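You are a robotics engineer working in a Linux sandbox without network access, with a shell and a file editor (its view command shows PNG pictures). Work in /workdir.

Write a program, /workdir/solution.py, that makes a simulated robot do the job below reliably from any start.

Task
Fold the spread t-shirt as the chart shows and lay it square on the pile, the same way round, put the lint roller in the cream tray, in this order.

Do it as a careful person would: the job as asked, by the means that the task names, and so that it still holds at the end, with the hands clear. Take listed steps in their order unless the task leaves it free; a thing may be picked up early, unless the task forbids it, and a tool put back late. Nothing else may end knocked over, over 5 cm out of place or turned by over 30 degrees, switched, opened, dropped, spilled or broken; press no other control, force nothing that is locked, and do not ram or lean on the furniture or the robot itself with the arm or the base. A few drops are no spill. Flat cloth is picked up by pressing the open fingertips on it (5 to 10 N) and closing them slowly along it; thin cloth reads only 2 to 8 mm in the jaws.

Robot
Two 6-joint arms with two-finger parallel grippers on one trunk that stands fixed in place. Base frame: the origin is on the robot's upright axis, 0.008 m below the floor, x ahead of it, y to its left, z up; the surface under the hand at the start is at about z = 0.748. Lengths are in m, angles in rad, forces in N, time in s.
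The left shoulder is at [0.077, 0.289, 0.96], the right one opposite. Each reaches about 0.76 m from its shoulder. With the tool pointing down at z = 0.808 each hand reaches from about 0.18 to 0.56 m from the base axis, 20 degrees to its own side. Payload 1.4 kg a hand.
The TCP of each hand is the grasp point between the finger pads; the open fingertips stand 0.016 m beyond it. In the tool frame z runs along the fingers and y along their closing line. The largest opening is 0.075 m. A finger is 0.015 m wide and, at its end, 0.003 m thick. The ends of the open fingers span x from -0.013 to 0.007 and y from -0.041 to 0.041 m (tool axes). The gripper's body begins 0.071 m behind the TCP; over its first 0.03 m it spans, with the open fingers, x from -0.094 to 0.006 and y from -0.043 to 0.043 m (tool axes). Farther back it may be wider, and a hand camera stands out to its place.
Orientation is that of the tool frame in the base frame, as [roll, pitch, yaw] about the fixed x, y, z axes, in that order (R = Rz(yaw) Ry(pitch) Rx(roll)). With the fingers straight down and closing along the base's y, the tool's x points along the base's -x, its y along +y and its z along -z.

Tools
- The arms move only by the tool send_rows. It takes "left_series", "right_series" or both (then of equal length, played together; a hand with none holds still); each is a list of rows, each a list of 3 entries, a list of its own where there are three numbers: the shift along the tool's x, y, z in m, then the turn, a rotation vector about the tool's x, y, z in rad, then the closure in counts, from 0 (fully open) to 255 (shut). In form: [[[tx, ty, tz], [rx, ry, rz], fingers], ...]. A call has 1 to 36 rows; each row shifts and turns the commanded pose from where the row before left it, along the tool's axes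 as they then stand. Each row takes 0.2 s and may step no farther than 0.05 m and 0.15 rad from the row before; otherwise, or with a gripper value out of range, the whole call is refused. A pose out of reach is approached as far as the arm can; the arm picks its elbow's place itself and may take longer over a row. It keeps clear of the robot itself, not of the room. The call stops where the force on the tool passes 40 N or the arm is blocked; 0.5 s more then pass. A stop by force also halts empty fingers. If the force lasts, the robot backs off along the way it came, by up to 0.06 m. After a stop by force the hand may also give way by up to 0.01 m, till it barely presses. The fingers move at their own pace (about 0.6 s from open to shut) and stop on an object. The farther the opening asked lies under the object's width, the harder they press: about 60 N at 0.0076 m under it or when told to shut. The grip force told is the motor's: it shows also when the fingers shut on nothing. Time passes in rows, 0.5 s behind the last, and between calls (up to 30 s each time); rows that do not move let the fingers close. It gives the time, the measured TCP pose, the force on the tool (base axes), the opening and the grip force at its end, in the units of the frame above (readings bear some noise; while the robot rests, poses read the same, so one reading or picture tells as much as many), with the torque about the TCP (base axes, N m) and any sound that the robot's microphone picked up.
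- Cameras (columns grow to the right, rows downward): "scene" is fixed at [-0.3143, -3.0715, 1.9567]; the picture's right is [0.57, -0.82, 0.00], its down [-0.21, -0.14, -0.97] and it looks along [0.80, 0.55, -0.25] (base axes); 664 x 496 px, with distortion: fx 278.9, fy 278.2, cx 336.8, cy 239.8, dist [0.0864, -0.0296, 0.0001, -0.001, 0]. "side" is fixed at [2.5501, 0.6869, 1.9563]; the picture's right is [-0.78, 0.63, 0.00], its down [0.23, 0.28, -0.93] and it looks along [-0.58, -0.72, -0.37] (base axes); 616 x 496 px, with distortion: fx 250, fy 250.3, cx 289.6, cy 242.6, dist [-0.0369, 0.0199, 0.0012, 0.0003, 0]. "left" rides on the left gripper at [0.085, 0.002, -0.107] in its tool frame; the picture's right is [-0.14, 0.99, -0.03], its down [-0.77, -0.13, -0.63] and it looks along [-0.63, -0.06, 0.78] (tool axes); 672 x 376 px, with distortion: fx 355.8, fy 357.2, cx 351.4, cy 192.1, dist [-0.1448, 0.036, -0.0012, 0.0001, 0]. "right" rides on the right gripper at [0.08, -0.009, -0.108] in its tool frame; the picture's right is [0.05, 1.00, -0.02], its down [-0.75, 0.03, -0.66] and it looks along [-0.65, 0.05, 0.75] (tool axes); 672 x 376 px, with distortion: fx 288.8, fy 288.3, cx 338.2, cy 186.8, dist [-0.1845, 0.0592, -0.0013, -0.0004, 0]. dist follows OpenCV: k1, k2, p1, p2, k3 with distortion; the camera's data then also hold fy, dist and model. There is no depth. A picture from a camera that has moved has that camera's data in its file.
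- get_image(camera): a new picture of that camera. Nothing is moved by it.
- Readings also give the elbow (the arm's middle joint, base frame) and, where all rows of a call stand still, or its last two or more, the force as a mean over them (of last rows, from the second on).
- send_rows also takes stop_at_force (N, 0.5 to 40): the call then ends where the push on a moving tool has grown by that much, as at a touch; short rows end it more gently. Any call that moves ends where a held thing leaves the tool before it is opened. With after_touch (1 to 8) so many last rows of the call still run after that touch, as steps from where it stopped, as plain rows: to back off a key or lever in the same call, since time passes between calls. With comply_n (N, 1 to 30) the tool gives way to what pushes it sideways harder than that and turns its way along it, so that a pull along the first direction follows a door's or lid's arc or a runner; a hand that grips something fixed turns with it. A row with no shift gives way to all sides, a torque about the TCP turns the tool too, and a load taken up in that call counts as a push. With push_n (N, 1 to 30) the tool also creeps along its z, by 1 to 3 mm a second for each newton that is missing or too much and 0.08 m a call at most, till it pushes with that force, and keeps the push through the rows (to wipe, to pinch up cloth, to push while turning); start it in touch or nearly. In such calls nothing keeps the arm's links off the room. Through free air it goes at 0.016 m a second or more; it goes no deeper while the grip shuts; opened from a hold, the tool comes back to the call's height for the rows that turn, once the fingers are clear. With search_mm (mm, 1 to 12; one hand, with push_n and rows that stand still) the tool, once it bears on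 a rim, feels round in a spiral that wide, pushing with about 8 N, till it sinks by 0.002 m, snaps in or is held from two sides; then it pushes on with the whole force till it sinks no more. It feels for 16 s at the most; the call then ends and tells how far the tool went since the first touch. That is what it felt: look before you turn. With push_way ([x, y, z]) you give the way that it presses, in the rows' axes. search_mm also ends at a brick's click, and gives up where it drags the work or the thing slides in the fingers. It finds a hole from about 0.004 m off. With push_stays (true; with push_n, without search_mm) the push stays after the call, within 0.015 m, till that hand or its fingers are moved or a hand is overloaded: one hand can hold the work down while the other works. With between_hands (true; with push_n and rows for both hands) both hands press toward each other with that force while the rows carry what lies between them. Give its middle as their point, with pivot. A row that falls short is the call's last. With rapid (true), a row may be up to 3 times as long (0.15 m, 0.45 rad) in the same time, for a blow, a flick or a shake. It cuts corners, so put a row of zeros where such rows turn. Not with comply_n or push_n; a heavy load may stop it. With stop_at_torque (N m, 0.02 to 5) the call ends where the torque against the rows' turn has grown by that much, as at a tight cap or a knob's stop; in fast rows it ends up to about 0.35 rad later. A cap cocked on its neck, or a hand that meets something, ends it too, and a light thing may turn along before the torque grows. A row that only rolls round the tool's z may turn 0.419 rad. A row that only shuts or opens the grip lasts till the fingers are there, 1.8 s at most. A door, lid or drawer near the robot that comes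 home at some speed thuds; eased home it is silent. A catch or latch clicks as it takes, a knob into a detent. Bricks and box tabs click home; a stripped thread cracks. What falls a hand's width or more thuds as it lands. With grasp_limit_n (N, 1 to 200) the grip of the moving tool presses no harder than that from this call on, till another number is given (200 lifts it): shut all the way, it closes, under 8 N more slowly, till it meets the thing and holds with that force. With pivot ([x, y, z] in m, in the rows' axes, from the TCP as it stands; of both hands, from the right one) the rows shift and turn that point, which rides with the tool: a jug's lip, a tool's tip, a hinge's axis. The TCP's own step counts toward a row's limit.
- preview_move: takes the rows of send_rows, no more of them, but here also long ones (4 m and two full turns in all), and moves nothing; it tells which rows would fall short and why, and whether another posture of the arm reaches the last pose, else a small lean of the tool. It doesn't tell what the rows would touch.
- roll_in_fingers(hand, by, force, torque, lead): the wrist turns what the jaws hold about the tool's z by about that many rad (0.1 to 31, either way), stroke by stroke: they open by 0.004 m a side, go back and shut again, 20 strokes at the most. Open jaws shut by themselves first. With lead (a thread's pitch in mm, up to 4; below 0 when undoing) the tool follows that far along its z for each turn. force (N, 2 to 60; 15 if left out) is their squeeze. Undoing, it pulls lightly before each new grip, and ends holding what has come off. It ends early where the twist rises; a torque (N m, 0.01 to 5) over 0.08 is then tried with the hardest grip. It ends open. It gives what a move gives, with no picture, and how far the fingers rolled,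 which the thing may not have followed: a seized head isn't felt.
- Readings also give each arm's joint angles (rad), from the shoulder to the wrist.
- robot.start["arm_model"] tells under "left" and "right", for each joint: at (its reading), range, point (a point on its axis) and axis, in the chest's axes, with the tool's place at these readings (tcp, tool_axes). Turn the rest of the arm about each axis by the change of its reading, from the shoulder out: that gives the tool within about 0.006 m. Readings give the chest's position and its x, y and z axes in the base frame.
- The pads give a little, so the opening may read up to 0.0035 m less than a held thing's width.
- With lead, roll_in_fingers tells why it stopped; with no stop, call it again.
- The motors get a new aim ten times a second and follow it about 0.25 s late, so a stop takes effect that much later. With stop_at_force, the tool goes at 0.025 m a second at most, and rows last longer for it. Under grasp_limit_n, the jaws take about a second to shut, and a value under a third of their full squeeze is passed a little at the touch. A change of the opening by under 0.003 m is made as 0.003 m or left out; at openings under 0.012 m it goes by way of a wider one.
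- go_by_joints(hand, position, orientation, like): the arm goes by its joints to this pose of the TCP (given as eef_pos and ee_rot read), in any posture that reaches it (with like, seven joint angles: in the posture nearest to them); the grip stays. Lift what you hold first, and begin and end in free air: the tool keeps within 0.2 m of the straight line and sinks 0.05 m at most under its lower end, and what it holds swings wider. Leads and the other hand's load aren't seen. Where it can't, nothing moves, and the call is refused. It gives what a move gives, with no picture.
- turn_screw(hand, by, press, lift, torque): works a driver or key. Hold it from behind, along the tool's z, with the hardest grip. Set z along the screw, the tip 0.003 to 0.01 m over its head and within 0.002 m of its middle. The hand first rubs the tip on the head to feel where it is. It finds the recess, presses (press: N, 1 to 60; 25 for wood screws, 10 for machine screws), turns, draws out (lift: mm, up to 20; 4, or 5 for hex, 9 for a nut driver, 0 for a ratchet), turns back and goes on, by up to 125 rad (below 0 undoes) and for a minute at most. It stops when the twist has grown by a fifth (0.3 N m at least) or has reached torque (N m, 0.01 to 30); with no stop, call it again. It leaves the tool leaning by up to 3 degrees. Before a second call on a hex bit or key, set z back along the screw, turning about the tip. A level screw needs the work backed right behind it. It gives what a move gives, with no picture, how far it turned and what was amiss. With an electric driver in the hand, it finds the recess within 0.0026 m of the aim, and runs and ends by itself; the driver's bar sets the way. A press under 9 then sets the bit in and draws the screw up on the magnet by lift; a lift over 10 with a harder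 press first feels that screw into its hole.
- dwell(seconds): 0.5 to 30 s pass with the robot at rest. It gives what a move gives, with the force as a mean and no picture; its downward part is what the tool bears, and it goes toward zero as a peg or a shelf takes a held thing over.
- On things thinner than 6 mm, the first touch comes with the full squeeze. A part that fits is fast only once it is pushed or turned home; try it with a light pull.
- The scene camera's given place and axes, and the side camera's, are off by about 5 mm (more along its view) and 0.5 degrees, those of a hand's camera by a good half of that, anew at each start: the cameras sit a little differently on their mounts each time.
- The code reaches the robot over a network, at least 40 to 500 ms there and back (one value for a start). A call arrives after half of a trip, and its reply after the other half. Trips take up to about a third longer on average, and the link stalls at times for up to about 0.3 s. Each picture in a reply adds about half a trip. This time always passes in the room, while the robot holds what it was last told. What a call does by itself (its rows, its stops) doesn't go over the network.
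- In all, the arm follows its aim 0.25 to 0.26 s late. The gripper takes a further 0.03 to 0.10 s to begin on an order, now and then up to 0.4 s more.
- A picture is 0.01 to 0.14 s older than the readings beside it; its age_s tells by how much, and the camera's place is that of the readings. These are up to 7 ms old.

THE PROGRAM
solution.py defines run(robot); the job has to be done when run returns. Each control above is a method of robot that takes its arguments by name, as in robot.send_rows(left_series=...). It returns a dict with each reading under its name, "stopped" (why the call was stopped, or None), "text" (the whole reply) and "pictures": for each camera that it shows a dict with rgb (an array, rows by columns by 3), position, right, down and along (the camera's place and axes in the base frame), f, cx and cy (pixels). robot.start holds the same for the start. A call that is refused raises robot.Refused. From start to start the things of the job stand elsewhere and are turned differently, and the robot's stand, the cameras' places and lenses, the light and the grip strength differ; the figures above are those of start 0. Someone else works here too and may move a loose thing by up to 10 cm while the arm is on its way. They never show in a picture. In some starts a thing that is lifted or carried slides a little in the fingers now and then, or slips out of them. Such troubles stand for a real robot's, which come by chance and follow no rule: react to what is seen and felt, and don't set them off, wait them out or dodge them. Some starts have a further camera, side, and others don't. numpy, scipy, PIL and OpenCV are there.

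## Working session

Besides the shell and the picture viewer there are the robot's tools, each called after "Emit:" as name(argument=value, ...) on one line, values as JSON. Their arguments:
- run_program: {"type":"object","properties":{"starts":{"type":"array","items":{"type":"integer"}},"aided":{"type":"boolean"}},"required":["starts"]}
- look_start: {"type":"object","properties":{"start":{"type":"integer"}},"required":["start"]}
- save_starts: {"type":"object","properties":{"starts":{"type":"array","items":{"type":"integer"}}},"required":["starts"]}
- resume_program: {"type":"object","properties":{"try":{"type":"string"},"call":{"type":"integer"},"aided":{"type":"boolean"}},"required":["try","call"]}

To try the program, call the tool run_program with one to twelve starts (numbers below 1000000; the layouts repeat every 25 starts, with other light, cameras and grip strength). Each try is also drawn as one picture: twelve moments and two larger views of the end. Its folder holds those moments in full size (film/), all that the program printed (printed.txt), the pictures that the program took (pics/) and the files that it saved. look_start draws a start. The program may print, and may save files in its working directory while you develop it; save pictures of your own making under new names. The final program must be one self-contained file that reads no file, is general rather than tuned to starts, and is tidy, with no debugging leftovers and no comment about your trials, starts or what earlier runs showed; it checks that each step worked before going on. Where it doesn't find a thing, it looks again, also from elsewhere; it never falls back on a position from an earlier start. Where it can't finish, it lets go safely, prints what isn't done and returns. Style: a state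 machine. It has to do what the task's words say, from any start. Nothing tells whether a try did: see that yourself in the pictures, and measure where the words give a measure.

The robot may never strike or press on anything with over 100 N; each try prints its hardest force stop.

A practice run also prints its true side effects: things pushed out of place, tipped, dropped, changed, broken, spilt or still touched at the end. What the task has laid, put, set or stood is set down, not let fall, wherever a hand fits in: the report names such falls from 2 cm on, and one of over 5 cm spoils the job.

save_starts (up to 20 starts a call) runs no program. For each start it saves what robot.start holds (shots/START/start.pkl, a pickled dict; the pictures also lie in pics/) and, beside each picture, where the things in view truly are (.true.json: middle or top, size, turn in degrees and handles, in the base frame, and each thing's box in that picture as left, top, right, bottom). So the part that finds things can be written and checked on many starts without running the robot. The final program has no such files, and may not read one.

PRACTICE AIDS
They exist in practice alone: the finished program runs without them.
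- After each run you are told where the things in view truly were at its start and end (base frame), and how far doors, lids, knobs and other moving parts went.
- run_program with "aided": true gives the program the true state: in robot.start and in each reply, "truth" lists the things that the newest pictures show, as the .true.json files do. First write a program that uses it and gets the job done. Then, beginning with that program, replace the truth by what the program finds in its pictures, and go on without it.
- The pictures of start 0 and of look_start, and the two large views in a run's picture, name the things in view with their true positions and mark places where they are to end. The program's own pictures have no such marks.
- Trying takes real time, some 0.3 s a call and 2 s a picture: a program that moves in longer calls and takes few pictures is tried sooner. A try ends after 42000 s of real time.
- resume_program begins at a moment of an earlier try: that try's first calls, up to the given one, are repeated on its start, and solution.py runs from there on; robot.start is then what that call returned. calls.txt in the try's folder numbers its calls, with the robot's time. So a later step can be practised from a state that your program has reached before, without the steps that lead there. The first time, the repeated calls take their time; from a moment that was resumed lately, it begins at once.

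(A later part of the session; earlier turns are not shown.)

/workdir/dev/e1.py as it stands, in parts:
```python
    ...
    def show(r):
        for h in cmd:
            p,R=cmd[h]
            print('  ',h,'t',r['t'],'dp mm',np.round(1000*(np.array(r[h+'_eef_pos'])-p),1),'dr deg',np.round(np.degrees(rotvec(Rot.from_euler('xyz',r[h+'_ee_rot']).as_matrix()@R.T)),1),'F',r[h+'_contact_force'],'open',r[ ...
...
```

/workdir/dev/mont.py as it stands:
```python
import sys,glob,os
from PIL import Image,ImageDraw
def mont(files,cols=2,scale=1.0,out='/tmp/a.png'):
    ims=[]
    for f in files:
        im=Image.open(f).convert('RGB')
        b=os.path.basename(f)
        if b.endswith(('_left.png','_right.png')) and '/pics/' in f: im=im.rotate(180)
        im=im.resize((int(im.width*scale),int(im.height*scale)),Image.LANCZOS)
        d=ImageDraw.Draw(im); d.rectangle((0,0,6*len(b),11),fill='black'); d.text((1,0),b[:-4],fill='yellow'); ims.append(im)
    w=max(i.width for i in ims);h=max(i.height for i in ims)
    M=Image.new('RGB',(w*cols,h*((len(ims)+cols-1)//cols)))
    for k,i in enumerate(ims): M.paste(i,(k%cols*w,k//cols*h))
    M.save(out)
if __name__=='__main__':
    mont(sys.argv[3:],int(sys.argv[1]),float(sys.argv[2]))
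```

```bash
mkdir -p /workdir/src && cd /workdir/src && cat > a_base.py <<'E'
import cv2
import numpy as np
from scipy import ndimage
from scipy.linalg import block_diag
from scipy.optimize import least_squares
from scipy.spatial import cKDTree
from scipy.spatial.transform import Rotation

HANDS = ("left", "right")
SIDE = {"left": 1.0, "right": -1.0}
OTHER = {"left": "right", "right": "left"}
UP = np.array([0.0, 0.0, 1.0])
TOOL_DOWN = np.diag([-1.0, 1.0, -1.0])
TIP = 0.016         # the fingertips' distance beyond the TCP
WIDEST = 0.075      # the largest opening


class Trouble(Exception):
    """A step that cannot be completed."""


# ---------------------------------------------------------------- geometry

def unit(v):
    v = np.asarray(v, float)
    return v / max(np.linalg.norm(v), 1e-12)


def norm(v):
    return float(np.linalg.norm(v))


def rot(v):
    """The rotation matrix of a rotation vector."""
    x, y, z = v
    angle = (x * x + y * y + z * z) ** 0.5
    if angle < 1e-12:
        return np.eye(3)
    k = np.array([[0, -z, y], [z, 0, -x], [-y, x, 0]]) / angle
    return np.eye(3) + np.sin(angle) * k + (1 - np.cos(angle)) * k @ k


def rotvec(R):
    return Rotation.from_matrix(R).as_rotvec()


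def blend(R0, R1, share):
    return R0 @ rot(share * rotvec(R0.T @ R1))


def skew(v):
    """Cross-product matrices of one or many vectors."""
    return np.cross(np.eye(3), np.asarray(v)[..., None, :])


def way(angle):
    """The level unit vector (x, y) at a heading."""
    return np.array([np.cos(angle), np.sin(angle)])


def heading_of(v):
    return float(np.arctan2(v[1], v[0]))


def left_of(v):
    return np.array([-v[1], v[0]])


def wrap(angle):
    return (angle + np.pi) % (2 * np.pi) - np.pi


def at_height(xy, z):
    return np.array([xy[0], xy[1], z], float)


def ease(share):
    share = np.clip(share, 0.0, 1.0)
    return share * share * (3 - 2 * share)


def tool_axes(heading, lean=(0.0, 0.0)):
    """Fingers down and camera facing a heading, then the fingers swung toward `lean` by its length."""
    return rot([lean[1], -lean[0], 0.0]) @ rot([0.0, 0.0, heading]) @ TOOL_DOWN


E
cat > b_arm.py <<'E'
# ---------------------------------------------------------------- arms

class Arm:
    """One arm's chain, and how its true pose differs from what the motors read.

    `errors` holds six joint offsets, the turn and shift of the arm's foot, and the turn and
    shift of the hand camera on its bracket. They are found from the arm's own pictures.
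    """
    JOINTS = [0, 1, 3, 4, 5, 6]
    SPREAD = np.r_[0.005, 0.01, 0.012, 0.07, 0.03, 0.02, [0.003] * 3, [0.004] * 3, [0.003] * 6]
    SAG = np.array([0.0, 0.9, 0.8, 5.1, 3.6, 0.0]) * 1e-3      # rad per N m of the arm's weight
    PLAY = np.array([0.0, 0.0, 0.0, 2.6, 2.6, 2.0]) * 1e-3     # rad, taken up by that weight
    STIFFNESS = np.array([80.0, 80.0, 80.0, 10.0, 10.0, 10.0])  # N m per rad

    def __init__(self, start, hand):
        model = start["arm_model"][hand]
        chest, origin = np.array(start["chest axes"]).T, np.array(start["chest position"])
        self.hand = hand
        self.home = np.array(model["at"])[self.JOINTS]
        self.low, self.high = np.array(model["range"])[self.JOINTS].T
        self.points = np.array(model["point"])[self.JOINTS] @ chest.T + origin
        self.axes = np.array([unit(a) for a in np.array(model["axis"])[self.JOINTS] @ chest.T])
        self.home_tcp = chest @ np.array(model["tcp"]) + origin
        self.home_axes = Rotation.from_matrix(chest @ np.array(model["tool_axes"]).T).as_matrix()
        self.foot = self.points[0, :2]
        self.set_errors(np.zeros(len(self.SPREAD)))
        self.read(start)
        self.aim = self.reading
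        self.aim_joints = self.joints
        self.gap = WIDEST

    def read(self, reply):
        hand = self.hand
        self.reading = (np.array(reply[hand + "_eef_pos"]),
                        Rotation.from_euler("xyz", reply[hand + "_ee_rot"]).as_matrix())
        self.joints = np.array(reply[hand + "_joint angles"])[self.JOINTS]
        self.opening = reply[hand + "_opening"]
        self.force = np.array(reply[hand + "_contact_force"])

    def set_errors(self, errors):
        self.errors = errors
        self.home_drift = self.chain(self.home + errors[:6])[0] - self.home_tcp

    def chain(self, q):
        """The TCP, the tool's axes, and each joint's point and axis."""
        R, t = np.eye(3), np.zeros(3)
        points, axes = [], []
        for point, axis, angle in zip(self.points, self.axes, q - self.home):
            points.append(R @ point + t)
            axes.append(R @ axis)
            turn = rot(axis * angle)
            t = t + R @ (point - turn @ point)
            R = R @ turn
        return R @ self.home_tcp + t, R @ self.home_axes, np.array(points), np.array(axes)

    def true_chain(self, q):
        """Like chain, for where the arm truly is when its motors read q."""
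        p, R, points, axes = self.chain(q)
        centres = np.array([points[0], points[1:3].mean(0), points[2:4].mean(0), points[4], points[5],
                            p + R @ [-0.035, 0.0, -0.09]])
        weights = 9.8 * np.array([0.0, 1.2, 1.0, 0.45, 0.4, 0.6])[:, None]
        levers = np.cumsum((weights * centres)[::-1], 0)[::-1] - np.cumsum(weights[::-1], 0)[::-1] * points
        load = axes[:, 1] * levers[:, 0] - axes[:, 0] * levers[:, 1]
        p, R, points, axes = self.chain(q + self.errors[:6] + self.SAG * load + self.PLAY * np.tanh(load / 0.1))
        turn = rot(self.errors[6:9])
        shift = self.home_tcp - turn @ self.home_tcp + self.errors[9:12] - self.home_drift
        return turn @ p + shift, turn @ R, points @ turn.T + shift, axes @ turn.T

    def tip_pose(self, q):
        """The true point between the fingertips, and the tool's true axes."""
        p, R = self.true_chain(q)[:2]
        return p + TIP * R[:, 2], R

    def solve(self, tip, R, q=None, margin=0.02):
        """Motor angles for a true fingertip pose, and by how much (m) they miss it."""
        q = np.array(self.aim_joints if q is None else q, float)
        for _ in range(50):
            p, axes_now, points, axes = self.true_chain(q)
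            p = p + TIP * axes_now[:, 2]
            miss = np.r_[tip - p, 0.1 * rotvec(R @ axes_now.T)]
            if norm(miss) < 1e-4:
                break
            J = np.vstack([np.cross(axes, p - points).T, 0.1 * axes.T])
            step = np.linalg.solve(J.T @ J + 5e-5 * np.eye(6), J.T @ miss)
            held = ((q <= self.low + margin) & (step < 0)) | ((q >= self.high - margin) & (step > 0))
            if held.any():
                J[:, held] = 0
                step = np.linalg.solve(J.T @ J + 5e-5 * np.eye(6), J.T @ miss)
            step *= min(1.0, 0.35 / max(np.abs(step).max(), 1e-9))
            q, before = np.clip(q + step, self.low + margin, self.high - margin), q
            if np.abs(q - before).max() < 1e-4:
                break
        return q, norm(miss)

    def pressing(self, q, force):
        """The motor aims at which the soft arm, held at q, bears down with that force."""
        p, R, points, axes = self.true_chain(q)
        return q - force * np.cross(axes, p + TIP * R[:, 2] - points)[:, 2] / self.STIFFNESS

    def limbs(self, q):
        """The arm, hand and camera as capsules: (end, end, radius)."""
        p, R, points, _ = self.true_chain(q)
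        hand = [((-0.044, 0, -0.19), (-0.044, 0, -0.1), 0.04), ((-0.044, -0.04, -0.08), (-0.044, 0.04, -0.08), 0.045),
                ((-0.02, 0, -0.05), (0, 0, 0), 0.025), ((0, 0, -0.1), (0.095, 0, -0.12), 0.03)]
        return ([(points[1], points[2], 0.05), (points[2], points[3], 0.06), (points[3], points[4], 0.05)]
                + [(p + R @ a, p + R @ b, r) for a, b, r in hand])

    def camera_pose(self, q, mount):
        p, R = self.true_chain(q)[:2]
        return p + R @ (mount[0] + self.errors[15:18]), R @ mount[1] @ rot(self.errors[12:15])


E
cat > c_view.py <<'E'
# ---------------------------------------------------------------- pictures

class View:
    """A hand camera's picture with the camera's true pose (columns of R: right, down, along)."""

    def __init__(self, picture, arm, other):
        self.rgb = np.ascontiguousarray(picture["rgb"], dtype=np.uint8)
        self.K = np.array([[picture["f"], 0, picture["cx"]],
                           [0, picture.get("fy", picture["f"]), picture["cy"]], [0, 0, 1.0]])
        self.dist = np.array(picture.get("dist", np.zeros(5)), float)
        self.arm, self.joints, self.opening = arm, arm.joints, arm.opening
        self.other, self.other_joints = other, other.joints
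        p, R = arm.chain(arm.joints)[:2]
        axes = Rotation.from_matrix(np.array([picture[k] for k in ("right", "down", "along")]).T)
        self.mount = (R.T @ (np.array(picture["position"]) - p), R.T @ axes.as_matrix())
        self.place()

    def place(self):
        """Set the pose from the arm's errors, and mark the pixels that the robot doesn't hide."""
        self.p, self.R = self.arm.camera_pose(self.joints, self.mount)
        p, R = self.arm.true_chain(self.joints)[:2]
        hidden = np.zeros(self.rgb.shape[:2], np.uint8)
        half = self.opening / 2
        finger = [(-0.007, 0.003, 0.004, 0.018), (-0.024, 0.004, 0.012, -0.01), (-0.07, 0.006, 0.034, -0.062),
                  (-0.07, 0.006, 0.034, -0.085)]
        solids = [[(x, side * y, z) for x0, x1, thick, z in finger for x in (x0, x1) for y in (half, half + thick)]
                  for side in (-1, 1)]
        solids.append([(x, y, z) for x in (-0.094, 0.008) for y in np.linspace(-0.058, 0.058, 5)
                       for z in (-0.068, -0.11)])
        for solid in solids:
            pixels = self.project(p + np.array(solid) @ R.T)[0]
            cv2.fillConvexPoly(hidden, cv2.convexHull(pixels.astype(np.int32)), 1)
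        hidden = cv2.dilate(hidden, cv2.getStructuringElement(cv2.MORPH_ELLIPSE, (25, 25)))
        for a, b, radius in self.other.limbs(self.other_joints):
            centres = np.linspace(a, b, 10)
            depths = (centres - self.p) @ self.R[:, 2]
            for centre, pixel, depth in zip(centres, self.project(centres)[0], depths):
                if depth > 0.45 * norm(centre - self.p):
                    size = 1.15 * self.K[0, 0] * (radius + 0.01) / depth
                    cv2.circle(hidden, (int(pixel[0]), int(pixel[1])), int(size), 1, -1)
        self.clear = hidden == 0

    def normal(self, pixels):
        """Pixels as undistorted coordinates at unit depth."""
        pixels = np.asarray(pixels, float).reshape(-1, 1, 2)
        rounds = (cv2.TERM_CRITERIA_COUNT, 30, 0)
        return cv2.undistortPointsIter(pixels, self.K, self.dist, None, None, rounds).reshape(-1, 2)

    def on_level(self, pixels, z):
        """Where the pixels' rays meet the level plane at z."""
        n = self.normal(pixels)
        rays = np.c_[n, np.ones(len(n))] @ self.R.T
        return self.p + rays * ((z - self.p[2]) / np.minimum(rays[:, 2], -1e-3))[:, None]

    def project(self, points):
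        """The pixels of points, and which of them lie in the picture."""
        c = (np.asarray(points, float).reshape(-1, 3) - self.p) @ self.R
        depth = np.maximum(c[:, 2], 1e-3)
        x, y = np.clip(c[:, 0] / depth, -3, 3), np.clip(c[:, 1] / depth, -3, 3)
        k1, k2, p1, p2, k3 = self.dist
        r = np.minimum(x * x + y * y, 3.0)
        gain = 1 + r * (k1 + r * (k2 + r * k3))
        u = self.K[0, 0] * (x * gain + 2 * p1 * x * y + p2 * (r + 2 * x * x)) + self.K[0, 2]
        v = self.K[1, 1] * (y * gain + p1 * (r + 2 * y * y) + 2 * p2 * x * y) + self.K[1, 2]
        rows, columns = self.rgb.shape[:2]
        inside = (c[:, 2] > 0.02) & (r < 3.0) & (u >= 1) & (v >= 1) & (u <= columns - 2) & (v <= rows - 2)
        return np.c_[u, v], inside

    def sample(self, image, points):
        """An image's values at a grid of points, and which of the points are in plain sight."""
        pixels, inside = self.project(points)
        pixels = pixels.reshape(points.shape[:2] + (2,)).astype(np.float32)
        clear = cv2.remap(self.clear.astype(np.uint8), pixels, None, cv2.INTER_NEAREST) > 0
        return cv2.remap(image, pixels, None, cv2.INTER_LINEAR), clear & inside.reshape(clear.shape)


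def feature_tracks(views):
    """Features seen in several pictures, as arrays: picture, feature, undistorted place."""
    sift = cv2.SIFT_create(1500, contrastThreshold=0.015, enable_precise_upscale=True)
    places, looks = [], []
    for view in views:
        keys, look = sift.detectAndCompute(cv2.cvtColor(view.rgb, cv2.COLOR_RGB2GRAY), view.clear.astype(np.uint8))
        enough = len(keys) > 20
        places.append(view.normal([k.pt for k in keys]) if enough else None)
        looks.append(np.sqrt(look / look.sum(1, keepdims=True)) if enough else None)
    parent = {}

    def root(item):
        while parent.setdefault(item, item) != item:
            item = parent[item]
        return item

    usable = [i for i, look in enumerate(looks) if look is not None]
    for i, j in [(i, j) for i in usable for j in usable if j < i]:
        alike = looks[i] @ looks[j].T
        best, top = alike.argmax(1), np.partition(alike, -2, axis=1)[:, -2:]
        mine = np.nonzero((1 - top[:, 1] < 0.62 * (1 - top[:, 0]))
                          & (alike.argmax(0)[best] == np.arange(len(best))))[0]
        if len(mine) < 12:
            continue
        fits = cv2.findEssentialMat(places[i][mine], places[j][best[mine]], np.eye(3), cv2.RANSAC, 0.999, 0.003)[1]
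        if fits is not None and fits.sum() >= 12:
            for k in mine[fits[:, 0] > 0]:
                parent[root((i, k))] = root((j, best[k]))
    groups = {}
    for item in list(parent):
        groups.setdefault(root(item), []).append(item)
    tracks = [g for g in groups.values() if len({i for i, _ in g}) == len(g)]
    if len(tracks) < 100:
        raise Trouble("the pictures show too little to tell where the hands truly are")
    return (np.array([i for g in tracks for i, _ in g]), np.array([n for n, g in enumerate(tracks) for _ in g]),
            np.array([places[i][k] for g in tracks for i, k in g]))


def calibrate(arms, views):
    """Fit both arms' errors to their pictures (a bundle adjustment); return the well-seen points."""
    shot, feature, seen = feature_tracks(views)
    count, per_arm, gain = feature.max() + 1, len(Arm.SPREAD), 660.0
    slack = np.array([0.001, 0.001, 0.002, 0.0009, 0.0009, 0.0007])
    unknown = np.zeros(2 * per_arm + 6 * len(views))

    def poses(values):
        for hand, errors in zip(HANDS, values[:2 * per_arm].reshape(2, -1)):
            arms[hand].set_errors(errors * Arm.SPREAD)
        own = values[2 * per_arm:].reshape(-1, 6) * slack
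        p, R = map(np.array, zip(*[v.arm.camera_pose(v.joints, v.mount) for v in views]))
        return p + own[:, 3:], Rotation.from_rotvec(own[:, :3]).as_matrix() @ R

    def pose_slopes(values):
        p0, R0 = poses(values)
        columns = []
        for step in 0.01 * np.eye(len(values))[:2 * per_arm]:
            p, R = poses(values + step)
            columns.append(np.c_[rotvec(R @ R0.transpose(0, 2, 1)), p - p0].ravel() / 0.01)
        return np.c_[np.array(columns).T, np.diag(np.tile(slack, len(views)))]

    def summed(index, size, terms):
        total = np.zeros((size,) + terms.shape[1:])
        np.add.at(total, index, terms)
        return total

    # A feature is a direction from its first camera and an inverse distance along it.
    p, R = poses(unknown)
    first = np.unique(feature, return_index=True)[1]
    origin = p[shot[first]]
    ray = np.einsum("nij,nj->ni", R[shot[first]], np.c_[seen[first], np.ones(count)])
    ray /= np.linalg.norm(ray, axis=1, keepdims=True)
    nearness = np.clip(-ray[:, 2] / 0.33, 0.5, 5)
    for turn in range(30):
        if turn % 6 == 0:
            slopes = pose_slopes(unknown)
        p, R = poses(unknown)
        baseline = origin[feature] - p[shot]
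        toward = ray[feature] + nearness[feature, None] * baseline
        c = np.einsum("nji,nj->ni", R[shot], toward)
        depth = np.maximum(c[:, 2:], 0.05)
        miss = (c[:, :2] / depth - seen) * gain
        size, allowed = np.linalg.norm(miss, axis=1), max(1.5, 60 * 0.7 ** turn)
        weight = 1.5 / allowed / np.sqrt(1 + (size / allowed) ** 2)
        by_c = np.concatenate([np.eye(2) / depth[:, :, None], -(c[:, :2] / depth ** 2)[:, :, None]], 2)
        by_toward = by_c @ R[shot].transpose(0, 2, 1) * (gain * weight)[:, None, None]
        miss = (miss * weight[:, None])[:, :, None]
        across = np.cross(ray, [0.1, 0.3, 0.9])
        across /= np.linalg.norm(across, axis=1, keepdims=True)
        upward = np.cross(ray, across)
        by_point = by_toward @ np.stack([across[feature], upward[feature], baseline], 2)
        by_pose = np.concatenate([by_toward @ skew(toward), -by_toward * nearness[feature, None, None]], 2)
        point_t, pose_t = by_point.transpose(0, 2, 1), by_pose.transpose(0, 2, 1)
        inverse = np.linalg.inv(summed(feature, count, point_t @ by_point) + 0.2 / allowed ** 2 * np.eye(3))
        point_pull = summed(feature, count, point_t @ miss).ravel()
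        link = np.zeros((len(views), 6, count, 3))
        link[shot, :, feature, :] = pose_t @ by_point
        eased = np.einsum("anj,njk->ank", link.reshape(-1, count, 3), inverse).reshape(-1, 3 * count)
        link = link.reshape(-1, 3 * count)
        stiff = block_diag(*summed(shot, len(views), pose_t @ by_pose)) - eased @ link.T
        pull = summed(shot, len(views), pose_t @ miss).ravel() - eased @ point_pull
        step = -np.linalg.solve(slopes.T @ stiff @ slopes + np.eye(len(unknown)), slopes.T @ pull + unknown)
        unknown = unknown + step
        move = -np.einsum("nij,nj->ni", inverse, (point_pull + link.T @ (slopes @ step)).reshape(-1, 3))
        ray = ray + across * move[:, :1] + upward * move[:, 1:2]
        ray /= np.linalg.norm(ray, axis=1, keepdims=True)
        nearness = np.clip(nearness + move[:, 2], 0.0, 10.0)
    if np.mean(size < 3) < 0.6:
        raise Trouble("the hand cameras' pictures don't agree with each other")
    for view, position, axes in zip(views, *poses(unknown)):
        view.place()
        view.p, view.R = position, axes
    distance = 1 / np.maximum(nearness, 0.01)
    good = (summed(feature, count, 1.0 * (size > 3)) == 0) & (np.sqrt(inverse[:, 2, 2]) * distance ** 2 < 0.004)
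    return (origin + ray * distance[:, None])[good]


E
cat > d_rig.py <<'E'
# ---------------------------------------------------------------- moving

class Pose:
    """Where the fingertips are to be, the tool's axes, the opening, and the force to bear down with."""

    def __init__(self, tip, R, gap=None, press=0.0):
        self.tip, self.R, self.gap, self.press = np.array(tip, float), R, gap, press

    def but(self, shift=(0.0, 0.0, 0.0), **changes):
        return Pose(**{**vars(self), "tip": self.tip + shift, **changes})

    def toward(self, goal, share):
        gap = self.gap if goal.gap is None else self.gap + share * (goal.gap - self.gap)
        return Pose(self.tip + share * (goal.tip - self.tip), blend(self.R, goal.R, share), gap,
                    self.press + share * (goal.press - self.press))


class Rig:
    """Both arms, driven by true fingertip poses."""

    def __init__(self, robot):
        self.robot = robot
        self.arms = {hand: Arm(robot.start, hand) for hand in HANDS}
        self.goal = {}
        self.take_goals()

    def take_goals(self):
        """Take the present aims as the poses from which the next move starts."""
        for hand, arm in self.arms.items():
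            self.goal[hand] = Pose(*arm.tip_pose(arm.aim_joints), arm.gap)

    def tip(self, hand):
        arm = self.arms[hand]
        return arm.tip_pose(arm.joints)[0]

    def look(self, hand):
        picture = self.robot.get_image(camera=hand)["pictures"][hand]
        return View(picture, self.arms[hand], self.arms[OTHER[hand]])

    def move(self, routes, speed=0.15, spin=0.6, jaws=0.12, rest=0):
        """Pass through each hand's list of poses, the hands in step, then stand for `rest` rows."""
        routes = {hand: [r] if isinstance(r, Pose) else list(r) for hand, r in routes.items()}
        steps = {hand: [self.goal[hand]] for hand in routes}
        for k in range(max(len(route) for route in routes.values())):
            legs = {hand: (steps[hand][-1], route[min(k, len(route) - 1)]) for hand, route in routes.items()}
            seconds = max(max(norm(b.tip - a.tip) / speed, norm(rotvec(a.R.T @ b.R)) / spin,
                              abs(b.press - a.press) / 12, 0 if b.gap is None else abs(b.gap - a.gap) / jaws)
                          for a, b in legs.values())
            count = max(1, int(np.ceil(seconds / 0.2 - 1e-6)))
            for hand, (a, b) in legs.items():
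                steps[hand] += [a.toward(b, (i + 1) / count) for i in range(count)]
        self.play({hand: poses[1:] + poses[-1:] * rest for hand, poses in steps.items()})

    def play(self, steps):
        """Send poses, one a row; a row that is too long for the robot is split."""
        rows = {hand: [] for hand in steps}
        for poses in zip(*steps.values()):
            legs = {}
            for hand, pose in zip(steps, poses):
                arm = self.arms[hand]
                arm.aim_joints = arm.solve(pose.tip, pose.R)[0]
                (p0, R0), arm.aim = arm.aim, arm.chain(arm.pressing(arm.aim_joints, pose.press))[:2]
                arm.gap, self.goal[hand] = pose.gap, pose
                legs[hand] = (R0, arm.aim[0] - p0, rotvec(R0.T @ arm.aim[1]))
            parts = 1 + int(max(max(norm(shift) / 0.049, norm(turn) / 0.148) for _, shift, turn in legs.values()))
            for hand, (R0, shift, turn) in legs.items():
                closure = int(round(255 * np.clip(1 - self.arms[hand].gap / WIDEST, 0, 1)))
                rows[hand] += [[((R0 @ rot(turn * i / parts)).T @ shift / parts).tolist(),
                                (turn / parts).tolist(), closure] for i in range(parts)]
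        for k in range(0, len(next(iter(rows.values()))), 36):
            reply = self.robot.send_rows(**{hand + "_series": series[k:k + 36] for hand, series in rows.items()})
            for arm in self.arms.values():
                arm.read(reply)
            if reply["stopped"]:
                for hand in steps:
                    arm = self.arms[hand]
                    arm.aim, arm.aim_joints = arm.reading, arm.joints
                self.take_goals()
                raise Trouble(reply["stopped"])


# Fingertip place, camera heading and lean (degrees) of the left hand; the right one mirrors them.
SURVEY = [((0.25, 0.22, 1.00), 0, (0, 0)), ((0.20, 0.20, 0.93), 20, (-15, 0)),
          ((0.30, 0.16, 0.94), 50, (10, -18)), ((0.42, 0.20, 0.97), 0, (2, 0)),
          ((0.46, 0.17, 0.89), -15, (25, -10)), ((0.44, 0.38, 0.92), -85, (15, 10)),
          ((0.30, 0.44, 0.98), -50, (0, 0)), ((0.24, 0.30, 0.98), -35, (15, 15))]


def survey(rig):
    views = []
    for (x, y, z), heading, lean in SURVEY:
        rig.move({hand: Pose((x, s * y, z), tool_axes(s * np.radians(heading), np.radians(lean) * (1, s)), WIDEST)
                  for hand, s in SIDE.items()}, speed=0.2, spin=0.7, rest=2)
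        views += [rig.look(hand) for hand in HANDS]
    return views


E
cat > ../dev/harness.py <<'E'

import pickle, os, time
LOG=open('log.txt','w')
def say(*a):
    print(*[np.round(x,4).tolist() if isinstance(x,np.ndarray) else round(float(x),4) if isinstance(x,(float,np.floating)) else x for x in a],file=LOG,flush=True)
class Spy:
    def __init__(s,robot,n=0): s.r=robot; s.start=robot.start; s.n=n; s.Refused=robot.Refused; s.truth=robot.start.get('truth'); s.last=robot.start
    def __getattr__(s,k):
        if k.startswith('__'): raise AttributeError(k)
        def f(**a):
            r=getattr(s.r,k)(**a); s.n+=1
            if r.get('truth'): s.truth=r['truth']
            if 't' in r: s.last=r
            return r
        return f
def plain(o,memo):
    if isinstance(o,Spy): return None
    if isinstance(o,dict): return {k:plain(v,memo) for k,v in o.items()}
    if isinstance(o,(list,tuple)): return type(o)(plain(v,memo) for v in o)
    if hasattr(o,'__dict__') and type(o).__name__ in globals():
        if id(o) not in memo:
            memo[id(o)]=d={'__cls':type(o).__name__}; d.update(plain(vars(o),memo))
        return memo[id(o)]
    return o
def unplain(o,memo):
    if isinstance(o,dict) and '__cls' in o:
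        if id(o) not in memo:
            c=globals()[o['__cls']]; memo[id(o)]=x=c.__new__(c); x.__dict__.update({k:unplain(v,memo) for k,v in o.items() if k!='__cls'})
        return memo[id(o)]
    if isinstance(o,dict): return {k:unplain(v,memo) for k,v in o.items()}
    if isinstance(o,(list,tuple)): return type(o)(unplain(v,memo) for v in o)
    return o
def dump(name,o): pickle.dump(plain(o,{}),open(name+'.pkl','wb'))
def undump(path): return unplain(pickle.load(open(path,'rb')),{})
E
cat > ../dev/e3.py <<'E'
def run(robot):
    robot=Spy(robot); rig=Rig(robot)
    say(os.getcwd(), os.path.exists('/workdir/runs/003_start1/log.pkl'))
    views=survey(rig); t=time.time(); pts=calibrate(rig.arms,views); rig.take_goals(); say('calib',time.time()-t,len(pts),robot.n)
    for a in rig.arms.values(): say(a.errors*1e3)
    z=pts[(abs(pts[:,2]-.745)<.025)&(pts[:,0]<.8)&(abs(pts[:,1]-.1)<.6),2]; table=np.median(z); say('table',table,len(z),np.percentile(z,[10,25,75,90]))
    dump('survey',dict(rig=rig,views=views,pts=pts,n=robot.n,truth=robot.start.get('truth')))
    r=robot.preview_move(left_series=[[[0,0,0],[0,0,0],0]]); say(r['text'],list(r))
    rig.move({'right':Pose((.2,-.45,.95),tool_axes(0))})
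    for hand,xy,lean in [('left',(.3,.5),(0,0)),('left',(.55,.55),(.5,.2)),('left',(.25,.1),(0,0)),('left',(.45,.1),(0.2,0)),('left',(.3,.5),(0,.5)),('right',(.25,.1),(0,0)),('right',(.45,.1),(0.4,.3))]:
        P=Pose(at_height(xy,table),tool_axes(0,lean),0.0)
        rig.move({hand:[P.but((0,0,.15)),P.but((0,0,.02))]},rest=1); say(hand,xy,'free',(rig.tip(hand)-P.tip)*1e3,rig.arms[hand].force)
        for f in (0,3,7):
            rig.move({hand:P.but(press=f)},speed=.04,rest=2); say('   ',f,(rig.tip(hand)-P.tip)*1e3,robot.last[hand+'_mean force'],(rig.arms[hand].pressing(rig.arms[hand].aim_joints,f)-rig.arms[hand].joints)*1e3)
        rig.move({hand:[P,P.but((0,0,.15))]})
    a=rig.arms['right']; r=robot.go_by_joints(hand='right',position=a.aim[0].tolist(),orientation=Rotation.from_matrix(a.aim[1]).as_euler('xyz').tolist()); say(r['t'],r['right_eef_pos'],a.aim[0],r['stopped'],r['text'][-200:])
E
cd /workdir; cat src/[a-d]_*.py dev/harness.py dev/e3.py > solution.py
cat > dev/lib.py <<'E'
import glob,os,sys
os.environ['OMP_NUM_THREADS']='1'
os.chdir('/tmp')
for f in sorted(glob.glob('/workdir/src/*.py'))+['/workdir/dev/harness.py']: exec(compile(open(f).read(),f,'exec'))
LOG=sys.stdout
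from PIL import Image
np.set_printoptions(suppress=True,precision=3,linewidth=200)
E
cd dev; python3 - <<'E'
from lib import *
s=pickle.load(open('/workdir/shots/0/start.pkl','rb'))
a=Arm(s,'left')
for (x,y,z),h,l in SURVEY:
    t=time.time();print(*a.solve(np.array([x,y,z]),tool_axes(np.radians(h),np.radians(l))),time.time()-t)
E
```

```text
[ 0.329 -0.089  1.761  1.459  1.57   0.329] 4.6713544848698966e-05 0.0016446113586425781
[ 0.358 -0.023  2.054  1.353  1.478  0.696] 5.6362901891766897e-05 0.0014710426330566406
[ 0.212 -0.167  2.144  0.909  1.299  1.118] 2.9018478270562415e-05 0.0012564659118652344
[0.247 0.547 1.08  1.465 1.579 0.246] 5.915932427538466e-05 0.001346588134765625
[0.293 0.312 1.779 0.564 1.53  0.04 ] 3.578110787290659e-06 0.001626729965209961
[-0.016  0.198  1.844  0.815  1.742 -1.522] 3.520061191909875e-05 0.002621173858642578
[-0.377  0.059  1.692  1.378  1.572 -1.249] 2.791920792148128e-06 0.0024356842041015625
[ 0.404 -0.382  2.105  1.265  1.916 -0.233] 8.499070793211579e-06 0.0017442703247070312
```

Emit:
run_program(starts=[1,5], aided=true)

```text
start 1: the program crashed; ended at 93 s after 55 calls; force stops 0; side effects: none; picture: runs/005_start1/film.png
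truly, at the start (base frame, m): teal t-shirt middle [0.557, 0.176, 0.748], its own corners (two of the hem, then the upper outer ends) [[0.33, 0.348, 0.747], [0.322, 0.015, 0.748], [0.666, -0.078, 0.748], [0.673, 0.425, 0.747]], the middle of its top edge [0.76, 0.172, 0.747], 100% lying open; lint roller middle [0.457, -0.43, 0.764], turned -65.0 degrees; tee tray top [0.639, -0.344, 0.75], turned -94.0 degrees; folded teal t-shirt middle [0.457, -0.232, 0.795]; folded teal t-shirt middle [0.451, -0.231, 0.775]; folded teal t-shirt middle [0.457, -0.237, 0.755]; cream tray middle [0.639, -0.344, 0.76], turned -94.0 degrees
truly, at the end (base frame, m): teal t-shirt middle [0.557, 0.176, 0.748], its own corners (two of the hem, then the upper outer ends) [[0.33, 0.348, 0.747], [0.322, 0.015, 0.747], [0.666, -0.078, 0.748], [0.673, 0.425, 0.747]], the middle of its top edge [0.76, 0.172, 0.747], 100% lying open; lint roller middle [0.457, -0.43, 0.764], turned -65.0 degrees; tee tray top [0.639, -0.344, 0.75], turned -94.0 degrees; folded teal t-shirt middle [0.451, -0.231, 0.775]; folded teal t-shirt middle [0.457, -0.232, 0.795]; folded teal t-shirt middle [0.457, -0.237, 0.755]
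Traceback (most recent call last):
  File "solution.py", line 535, in run
    rig.move({hand:P.but(press=f)},speed=.04,rest=2); say('   ',f,(rig.tip(hand)-P.tip)*1e3,robot.last[hand+'_mean force'],(rig.arms[hand].pressing(rig.arms[hand].aim_joints,f)-rig.arms[hand].joints)*1e3)
                                                                                            ~~~~~~~~~~^^^^^^^^^^^^^^^^^^^^
KeyError: 'right_mean force'

start 5: the program ran to its end; ended at 105 s after 62 calls; force stops 0; side effects: none; picture: runs/005_start5/film.png
truly, at the start (base frame, m): teal t-shirt middle [0.49, 0.142, 0.749], its own corners (two of the hem, then the upper outer ends) [[0.261, 0.313, 0.748], [0.255, -0.02, 0.749], [0.6, -0.113, 0.749], [0.609, 0.392, 0.749]], the middle of its top edge [0.693, 0.138, 0.748], 100% lying open; lint roller middle [0.351, -0.447, 0.766], turned -79.0 degrees; tee tray top [0.564, -0.332, 0.751], turned -77.0 degrees; folded teal t-shirt middle [0.357, -0.245, 0.796]; folded teal t-shirt middle [0.351, -0.245, 0.776]; folded teal t-shirt middle [0.358, -0.25, 0.756]; cream tray middle [0.564, -0.332, 0.762], turned -77.0 degrees
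truly, at the end (base frame, m): teal t-shirt middle [0.49, 0.142, 0.749], its own corners (two of the hem, then the upper outer ends) [[0.261, 0.312, 0.748], [0.255, -0.02, 0.75], [0.599, -0.112, 0.75], [0.609, 0.391, 0.75]], the middle of its top edge [0.692, 0.138, 0.748], 100% lying open; lint roller middle [0.351, -0.447, 0.766], turned -79.0 degrees; tee tray top [0.564, -0.332, 0.751], turned -77.0 degrees; folded teal t-shirt middle [0.357, -0.245, 0.796]; folded teal t-shirt middle [0.351, -0.245, 0.776]; t-shirt price sign middle [0.798, 0.177, 0.79], turned -67.0 degrees; folded teal t-shirt middle [0.358, -0.25, 0.756]
```

```bash
cd /workdir; sed -E 's/(\.[0-9])[0-9]{3}/\1/g' runs/005_start1/log.txt | head -24; sed -E '4,$s/([0-9]\.[0-9])[0-9]{2,3}([],])/\1\2/g' runs/005_start5/log.txt; grep table runs/005_start1/log.txt; cat runs/005_start1/calls.txt | sed -n 22,28p; cd dev; python3 - <<'E'
from lib import *
d=undump('/workdir/runs/005_start5/survey.pkl')
ims=[]
for v in d['views']:
    im=v.rgb.copy(); e=cv2.morphologyEx(v.clear.astype(np.uint8),cv2.MORPH_GRADIENT,np.ones((3,3)))>0; im[e]=(255,0,255); ims.append(cv2.resize(im[::-1,::-1],None,fx=.5,fy=.5,interpolation=cv2.INTER_AREA))
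Image.fromarray(np.vstack([np.hstack(ims[i:i+4]) for i in range(0,16,4)])).save('/tmp/a.png')
E
```

```text
/workdir/runs/005_start1 True
calib 5.2 397 24
[3.6, 2.3, -1.5, -32.8, 27.8, 17.8, -1.4, 0.0, -1.3, 0.0, -3.535, 0.092, 3.4, -2.8, -3.5, 1.8, 2.741, -0.2]
[3.1, 0.7, 1.2, -0.4, 33.5, 9.1, 1.3, -0.0, 1.1, -0.0, 3.5, -0.1, -2.572, 0.6, 0.447, 3.3, 2.2, -2.7]
table 0.7 183 [0.7, 0.7, 0.749, 0.7]
every row is in reach ['stopped', 'text', 'every row is in reach', 'truth', 'pictures']
left (0.3, 0.5) free [1.7, 1.4, 21.3] [0.7, 0.0, 1.4]
    0 [-0.0, 1.4, 2.1] [0.34, -0.02, 1.05] [2.6, 7.4, -0.8, -1.416, -1.3, 2.9]
    3 [-0.5, -0.7, -2.4] [-0.05, 0.53, 0.74] [-0.4, 9.5, -4.3, 3.6, -5.8, 2.9]
    7 [-0.61, -0.893, -2.999] [-0.96, -0.42, 5.52] [1.581, 20.4, 6.9, -14.8, -11.8, 2.9]
left (0.55, 0.55) free [0.3, 1.8, 21.6] [-0.2, 0.9, 0.3]
    0 [0.805, 1.9, 3.4] [-0.33, -0.07, 0.96] [2.438, 6.6, -1.4, 3.1, -0.3, 0.4]
    3 [-5.0, -1.279, -4.5] [-1.64, -0.7, 3.42] [2.4, 14.796, 10.5, 15.2, -1.6, 0.9]
    7 [-5.3, -1.4, -5.2] [1.31, 0.71, 7.83] [2.3, 41.6, 23.409, 57.0, -6.0, 4.3]
left (0.25, 0.1) free [1.3, 0.0, 21.5] [0.0, -0.9, -0.2]
    0 [1.5, -0.9, 1.2] [-0.65, 0.22, 0.76] [-0.3, 3.6, 2.5, -0.039, -2.2, -0.1]
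    3 [-0.9, 1.4, -2.7] [-0.47, 0.36, 0.35] [-0.3, 1.456, 2.4, -5.231, 5.223, -0.1]
    7 [0.1, 3.1, -7.142] [-0.04, 0.13, 1.15] [-1.403, 3.4, 4.1, -1.8, 3.4, -0.1]
left (0.45, 0.1) free [0.6, -2.06, 23.1] [0.0, -1.1, -0.3]
    0 [0.9, -3.2, 2.9] [-0.1, -0.18, 0.88] [-3.8, 2.4, 8.8, -6.2, 3.1, -5.7]
    3 [-1.4, -1.0, -1.972] [0.22, -0.16, 4.28] [-1.8, 13.3, 4.2, 6.797, 4.0, -5.7]
    7 [-1.7, -1.2, -2.1] [0.82, -0.89, 6.3] [-1.8, 34.6, 14.5, 10.5, 7.2, -3.7]
left (0.3, 0.5) free [1.9, -1.3, 22.8] [0.5, -0.2, 0.3]
    0 [2.0, -0.6, 1.099] [-0.47, -0.27, 0.98] [-1.6, 1.5, 8.2, -10.6, 4.8, -2.851]
/workdir/runs/005_start5 True
calib 5.2684 477 24
[3.3032, 6.4282, -0.153, -38.6725, -0.4318, -18.5976, -1.5847, -4.1633, -1.2142, -2.1497, -5.5787, -1.0053, 2.2475, 1.4837, 1.4204, -2.4305, 0.6842, -2.0907]
[2.0, 6.1, 6.3, -139.4, 36.5, 9.0, 1.8, 4.0, 0.8, 2.1, 5.5, 0.9, -0.9, -5.0, -4.8, -2.7, 4.1, -0.2]
table 0.7493 259 [0.7, 0.7, 0.7, 0.7]
every row is in reach ['stopped', 'text', 'every row is in reach', 'truth', 'pictures']
left (0.3, 0.5) free [0.0, 1.9, 21.7] [-0.2, -0.7, 1.3]
    0 [0.1, 1.6, 2.2] [-0.42, -0.25, 0.91] [2.0, 8.4, -2.0, 0.9, -2.1, 4.5]
    3 [-0.2, -0.6, -2.9] [-0.89, -0.64, 0.65] [2.0, 5.5, 0.4, 0.0, -0.5, 4.5]
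    7 [-0.2, -1.3, -6.23] [-1.05, -0.1, 2.58] [1.9, 13.3, 2.7, -1.5, -8.4, 0.5]
left (0.55, 0.55) free [0.4, 2.1, 23.9] [-0.3, -0.3, 0.5]
    0 [1.8, 2.6, 5.4] [-1.17, -0.23, 1.23] [3.2, 7.9, 3.9, -1.1, 2.2, 5.4]
    3 [-7.5, -1.5, -7.3] [-0.38, -0.06, 2.91] [4.1, 12.0, 6.9, 13.0, -0.9, 1.9]
    7 [-8.6, -2.6, -8.7] [-0.47, 0.28, 5.35] [3.1, 36.7, 22.8, 47.8, -5.3, 5.2]
left (0.25, 0.1) free [1.7, -0.6, 21.2] [1.2, -1.1, 0.3]
    0 [0.8, -0.6, 1.2] [0.05, 0.0, 0.75] [-2.8, 4.3, 1.5, -1.9, -5.1, -3.3]
    3 [1.3, 0.1, -1.7] [-1.17, 0.75, 2.7] [-0.8, 7.1, 1.6, 1.9, 1.3, -1.3]
    7 [1.8, 0.2, -2.1] [-0.9, -0.06, 6.04] [-0.7, 19.1, 8.4, -9.5, 10.5, -1.3]
left (0.45, 0.1) free [-1.0, -2.0, 22.9] [-1.2, 0.1, 0.5]
    0 [0.3, -1.5, 3.5] [-0.49, 0.23, 1.27] [-0.8, 11.0, -5.1, 2.7, 4.5, -2.2]
    3 [-3.1, 0.1, -3.8] [1.61, -1.03, 1.94] [-0.7, 9.9, 2.3, 4.8, 5.4, -2.2]
    7 [-3.5, 0.3, -4.7] [0.33, -0.59, 5.3] [-0.7, 29.2, 13.6, 7.6, 6.6, -2.2]
left (0.3, 0.5) free [1.2, 0.4, 21.4] [-0.1, 0.1, 0.6]
    0 [1.9, 0.0, 1.6] [0.31, -0.19, 0.9] [0.0, 5.0, 4.2, -5.0, 5.1, 2.8]
    3 [-1.6, -4.3, -4.4] [0.64, 0.47, 0.82] [1.9, 6.6, -1.2, 3.2, -2.5, 7.1]
    7 [-1.4, -6.3, -6.4] [-0.75, -0.19, 4.01] [1.9, 17.6, 6.2, 4.9, -29.7, 8.5]
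right (0.25, 0.1) free [-0.8, 0.7, 23.7] [-0.7, 1.1, 1.1]
    0 [-0.8, 0.9, 4.2] [-0.19, -0.21, 1.09] [-0.59, 14.5, -10.5, 3.7, 4.9, -2.3]
    3 [-0.5, -2.3, -3.2] [-0.44, -0.33, 2.16] [1.3, 13.8, -1.8, -0.5, 9.9, 1.6]
    7 [-1.1, -1.5, -3.2] [0.05, 0.29, 6.13] [-2.7, 37.5, 5.5, -6.3, 19.5, -0.3]
right (0.45, 0.1) free [0.4, 0.0, 22.8] [2.2, 2.2, 0.4]
    0 [0.3, 0.5, 4.5] [-0.02, 0.2, 0.91] [0.1, 9.7, -1.7, -3.4, 1.8, 0.6]
    3 [-3.0, -3.1, -3.2] [-1.72, -2.13, 3.48] [0.0, 20.6, 4.4, 21.6, 4.7, -1.1]
    7 [-2.5, -4.4, -3.59] [-0.81, -1.12, 5.89] [-0.0, 48.6, 20.65, 57.1, 5.5, -5.1]
105.1 [0.4, 0.0, 0.9] [0.4, 0.0, 0.9] None .0, 0.7, 1.04, 1.5, 0.7]
right_elbow: [0.2, -0.1, 1.1]
chest position: [-0.0, 0.0, 0.96]
chest axes: [[1.0, 0.0, 0.0], [0.0, 1.0, 0.0], [0.0, 0.0, 1.0]]
head pan, tilt: [-0.1, 1.1]
table 0.7469 183 [0.7426, 0.7453, 0.749, 0.7513]
22 20.4 s send_rows
23 20.5 s get_image
24 20.7 s get_image
25 26.1 s preview_move
26 28.2 s send_rows
27 31.6 s send_rows
28 33.3 s send_rows
```

View /tmp/a.png

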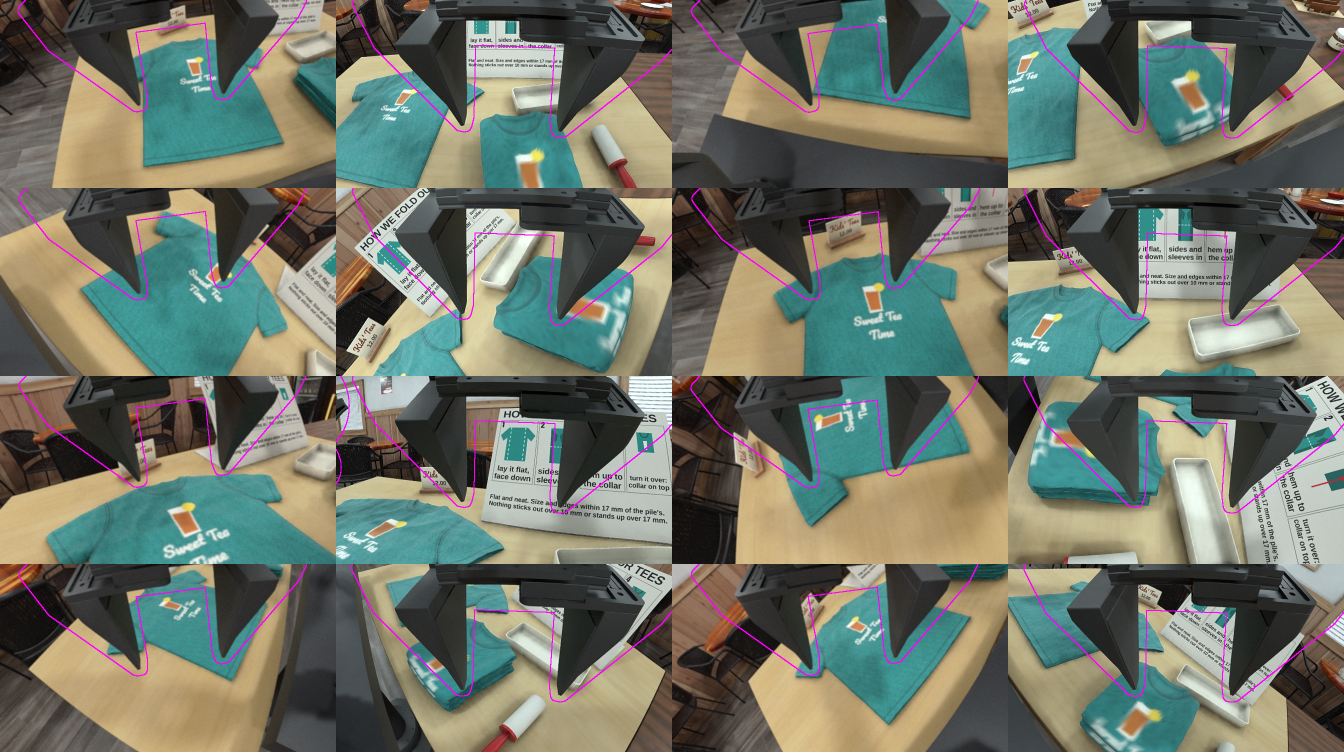

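```bash
cd /workdir; cat > dev/build.sh <<'E'
#!/bin/bash
cd /workdir; cat src/*.py dev/harness.py "$@" > solution.py; python3 -m py_compile solution.py; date
E
chmod +x dev/build.sh
cat >> dev/harness.py <<'E'
def resume(robot,path):
    d=undump('/workdir/runs/'+path+'.pkl'); robot=Spy(robot,d['n']); d['rig'].robot=robot; return robot,d
def shirt_truth(t): return [o for o in t if o['name']=='teal t-shirt'][0]
def snap(robot,cam,name):
    from PIL import Image
    im=robot.get_image(camera=cam)['pictures'][cam]['rgb']
    Image.fromarray(im[::-1,::-1] if cam in HANDS else im).save(f's{robot.n:03d}_{name}.png')
E
cat > dev/e4.py <<'E'
def run(robot):
    robot,d=resume(robot,'005_start1/survey'); rig=d['rig']; table=0.7469-0.006
    C=np.array(shirt_truth(d['truth'])['own_corners'])[:,:2]
    def trial(name,edge,inward,tilt,gap,out,slide,watch,head):
        rig.move({'right':watch})
        R=tool_axes(head,inward*tilt); n=at_height(inward,0); y=n*np.cos(tilt)+UP*np.sin(tilt)
        def P(s,g,z=0,f=0): return Pose(at_height(edge,table+z)+n*s+y*(g/2+0.003),R,g,f)
        rig.move({'left':[P(-out,gap,.1),P(-out,gap,.02)]})
        rig.move({'left':[P(-out,gap,0,0),P(-out,gap,0,6),P(-out+slide,gap,0,6)]},speed=.04); snap(robot,'left',name+'_a')
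        rig.move({'left':[P(-out+slide,0,0,6)]},jaws=.03,rest=2); snap(robot,'left',name+'_b'); o=rig.arms['left'].opening
        rig.move({'left':[P(-out+slide,0,0,0),P(-out+slide+.02,0,.06)]},speed=.08); snap(robot,'left',name+'_c'); snap(robot,'right',name+'_c'); say(name,o,rig.arms['left'].opening)
        rig.move({'left':[P(-out+slide,0,.004),P(-out+slide,.02,.004),P(-out-.02,.02,.006),P(-out-.03,.02,.1)]},speed=.08); snap(robot,'left',name+'_d')
    ax=unit(C[2:].mean(0)-C[:2].mean(0)); lf=left_of(ax)
    w=Pose((.27,-.04,.82),tool_axes(1.2))
    trial('hemV',C[0]-lf*.08,ax,0,.04,.012,0,w,-np.pi/2)
    trial('hem45',C[0]-lf*.2,ax,.7,.03,.015,.04,w,-np.pi/2)
    w=Pose((.25,.15,.82),tool_axes(1.0))
    rig.move({'left':Pose((.4,.38,.9),tool_axes(0))})
    trial('sideV',C[0]+ax*.03,-lf,0,.04,.012,0,w,0)
    trial('side55',C[0]+ax*.15,-lf,.95,.03,.015,.04,w,0)
E
dev/build.sh dev/e4.py
```

```text
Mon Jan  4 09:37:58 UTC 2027
```

Emit:
resume_program(try="005_start1", call=24, aided=true)

```text
start 1: the program ran to its end; ended at 72 s after 45 calls; force stops 0; side effects: none; picture: runs/006_start1/film.png
truly, at the start (base frame, m): teal t-shirt middle [0.557, 0.176, 0.748], its own corners (two of the hem, then the upper outer ends) [[0.33, 0.348, 0.747], [0.322, 0.015, 0.748], [0.666, -0.078, 0.748], [0.673, 0.425, 0.747]], the middle of its top edge [0.76, 0.172, 0.747], 100% lying open; lint roller middle [0.457, -0.43, 0.764], turned -65.0 degrees; tee tray top [0.639, -0.344, 0.75], turned -94.0 degrees; folded teal t-shirt middle [0.457, -0.232, 0.795]; folded teal t-shirt middle [0.451, -0.231, 0.775]; folded teal t-shirt middle [0.457, -0.237, 0.755]; cream tray middle [0.639, -0.344, 0.76], turned -94.0 degrees
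truly, at the end (base frame, m): teal t-shirt middle [0.529, 0.187, 0.748], its own corners (two of the hem, then the upper outer ends) [[0.295, 0.339, 0.747], [0.3, 0.037, 0.747], [0.646, -0.064, 0.748], [0.638, 0.436, 0.747]], the middle of its top edge [0.73, 0.19, 0.747], 100% lying open; lint roller middle [0.457, -0.43, 0.764], turned -65.0 degrees; tee tray top [0.639, -0.344, 0.75], turned -94.0 degrees; folded teal t-shirt middle [0.451, -0.231, 0.775]; folded teal t-shirt middle [0.457, -0.232, 0.795]; folded teal t-shirt middle [0.457, -0.237, 0.755]
```

```bash
cd /workdir; cat > dev/show.sh <<'E'
#!/bin/bash
# show.sh cols scale [glob] [run]
cd /workdir; r=${4:-$(ls -dt runs/* | head -1)}; echo $r; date; cat $r/log.txt; python3 dev/mont.py $1 $2 $r/${3:-s[0-9]*}.png
E
chmod +x dev/show.sh; dev/show.sh 5 0.5
```

```text
runs/006_start1
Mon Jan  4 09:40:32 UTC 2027
hemV 0.0064 0.0032
hem45 0.0 0.0
sideV 0.029 0.0
side55 0.0058 0.0
```

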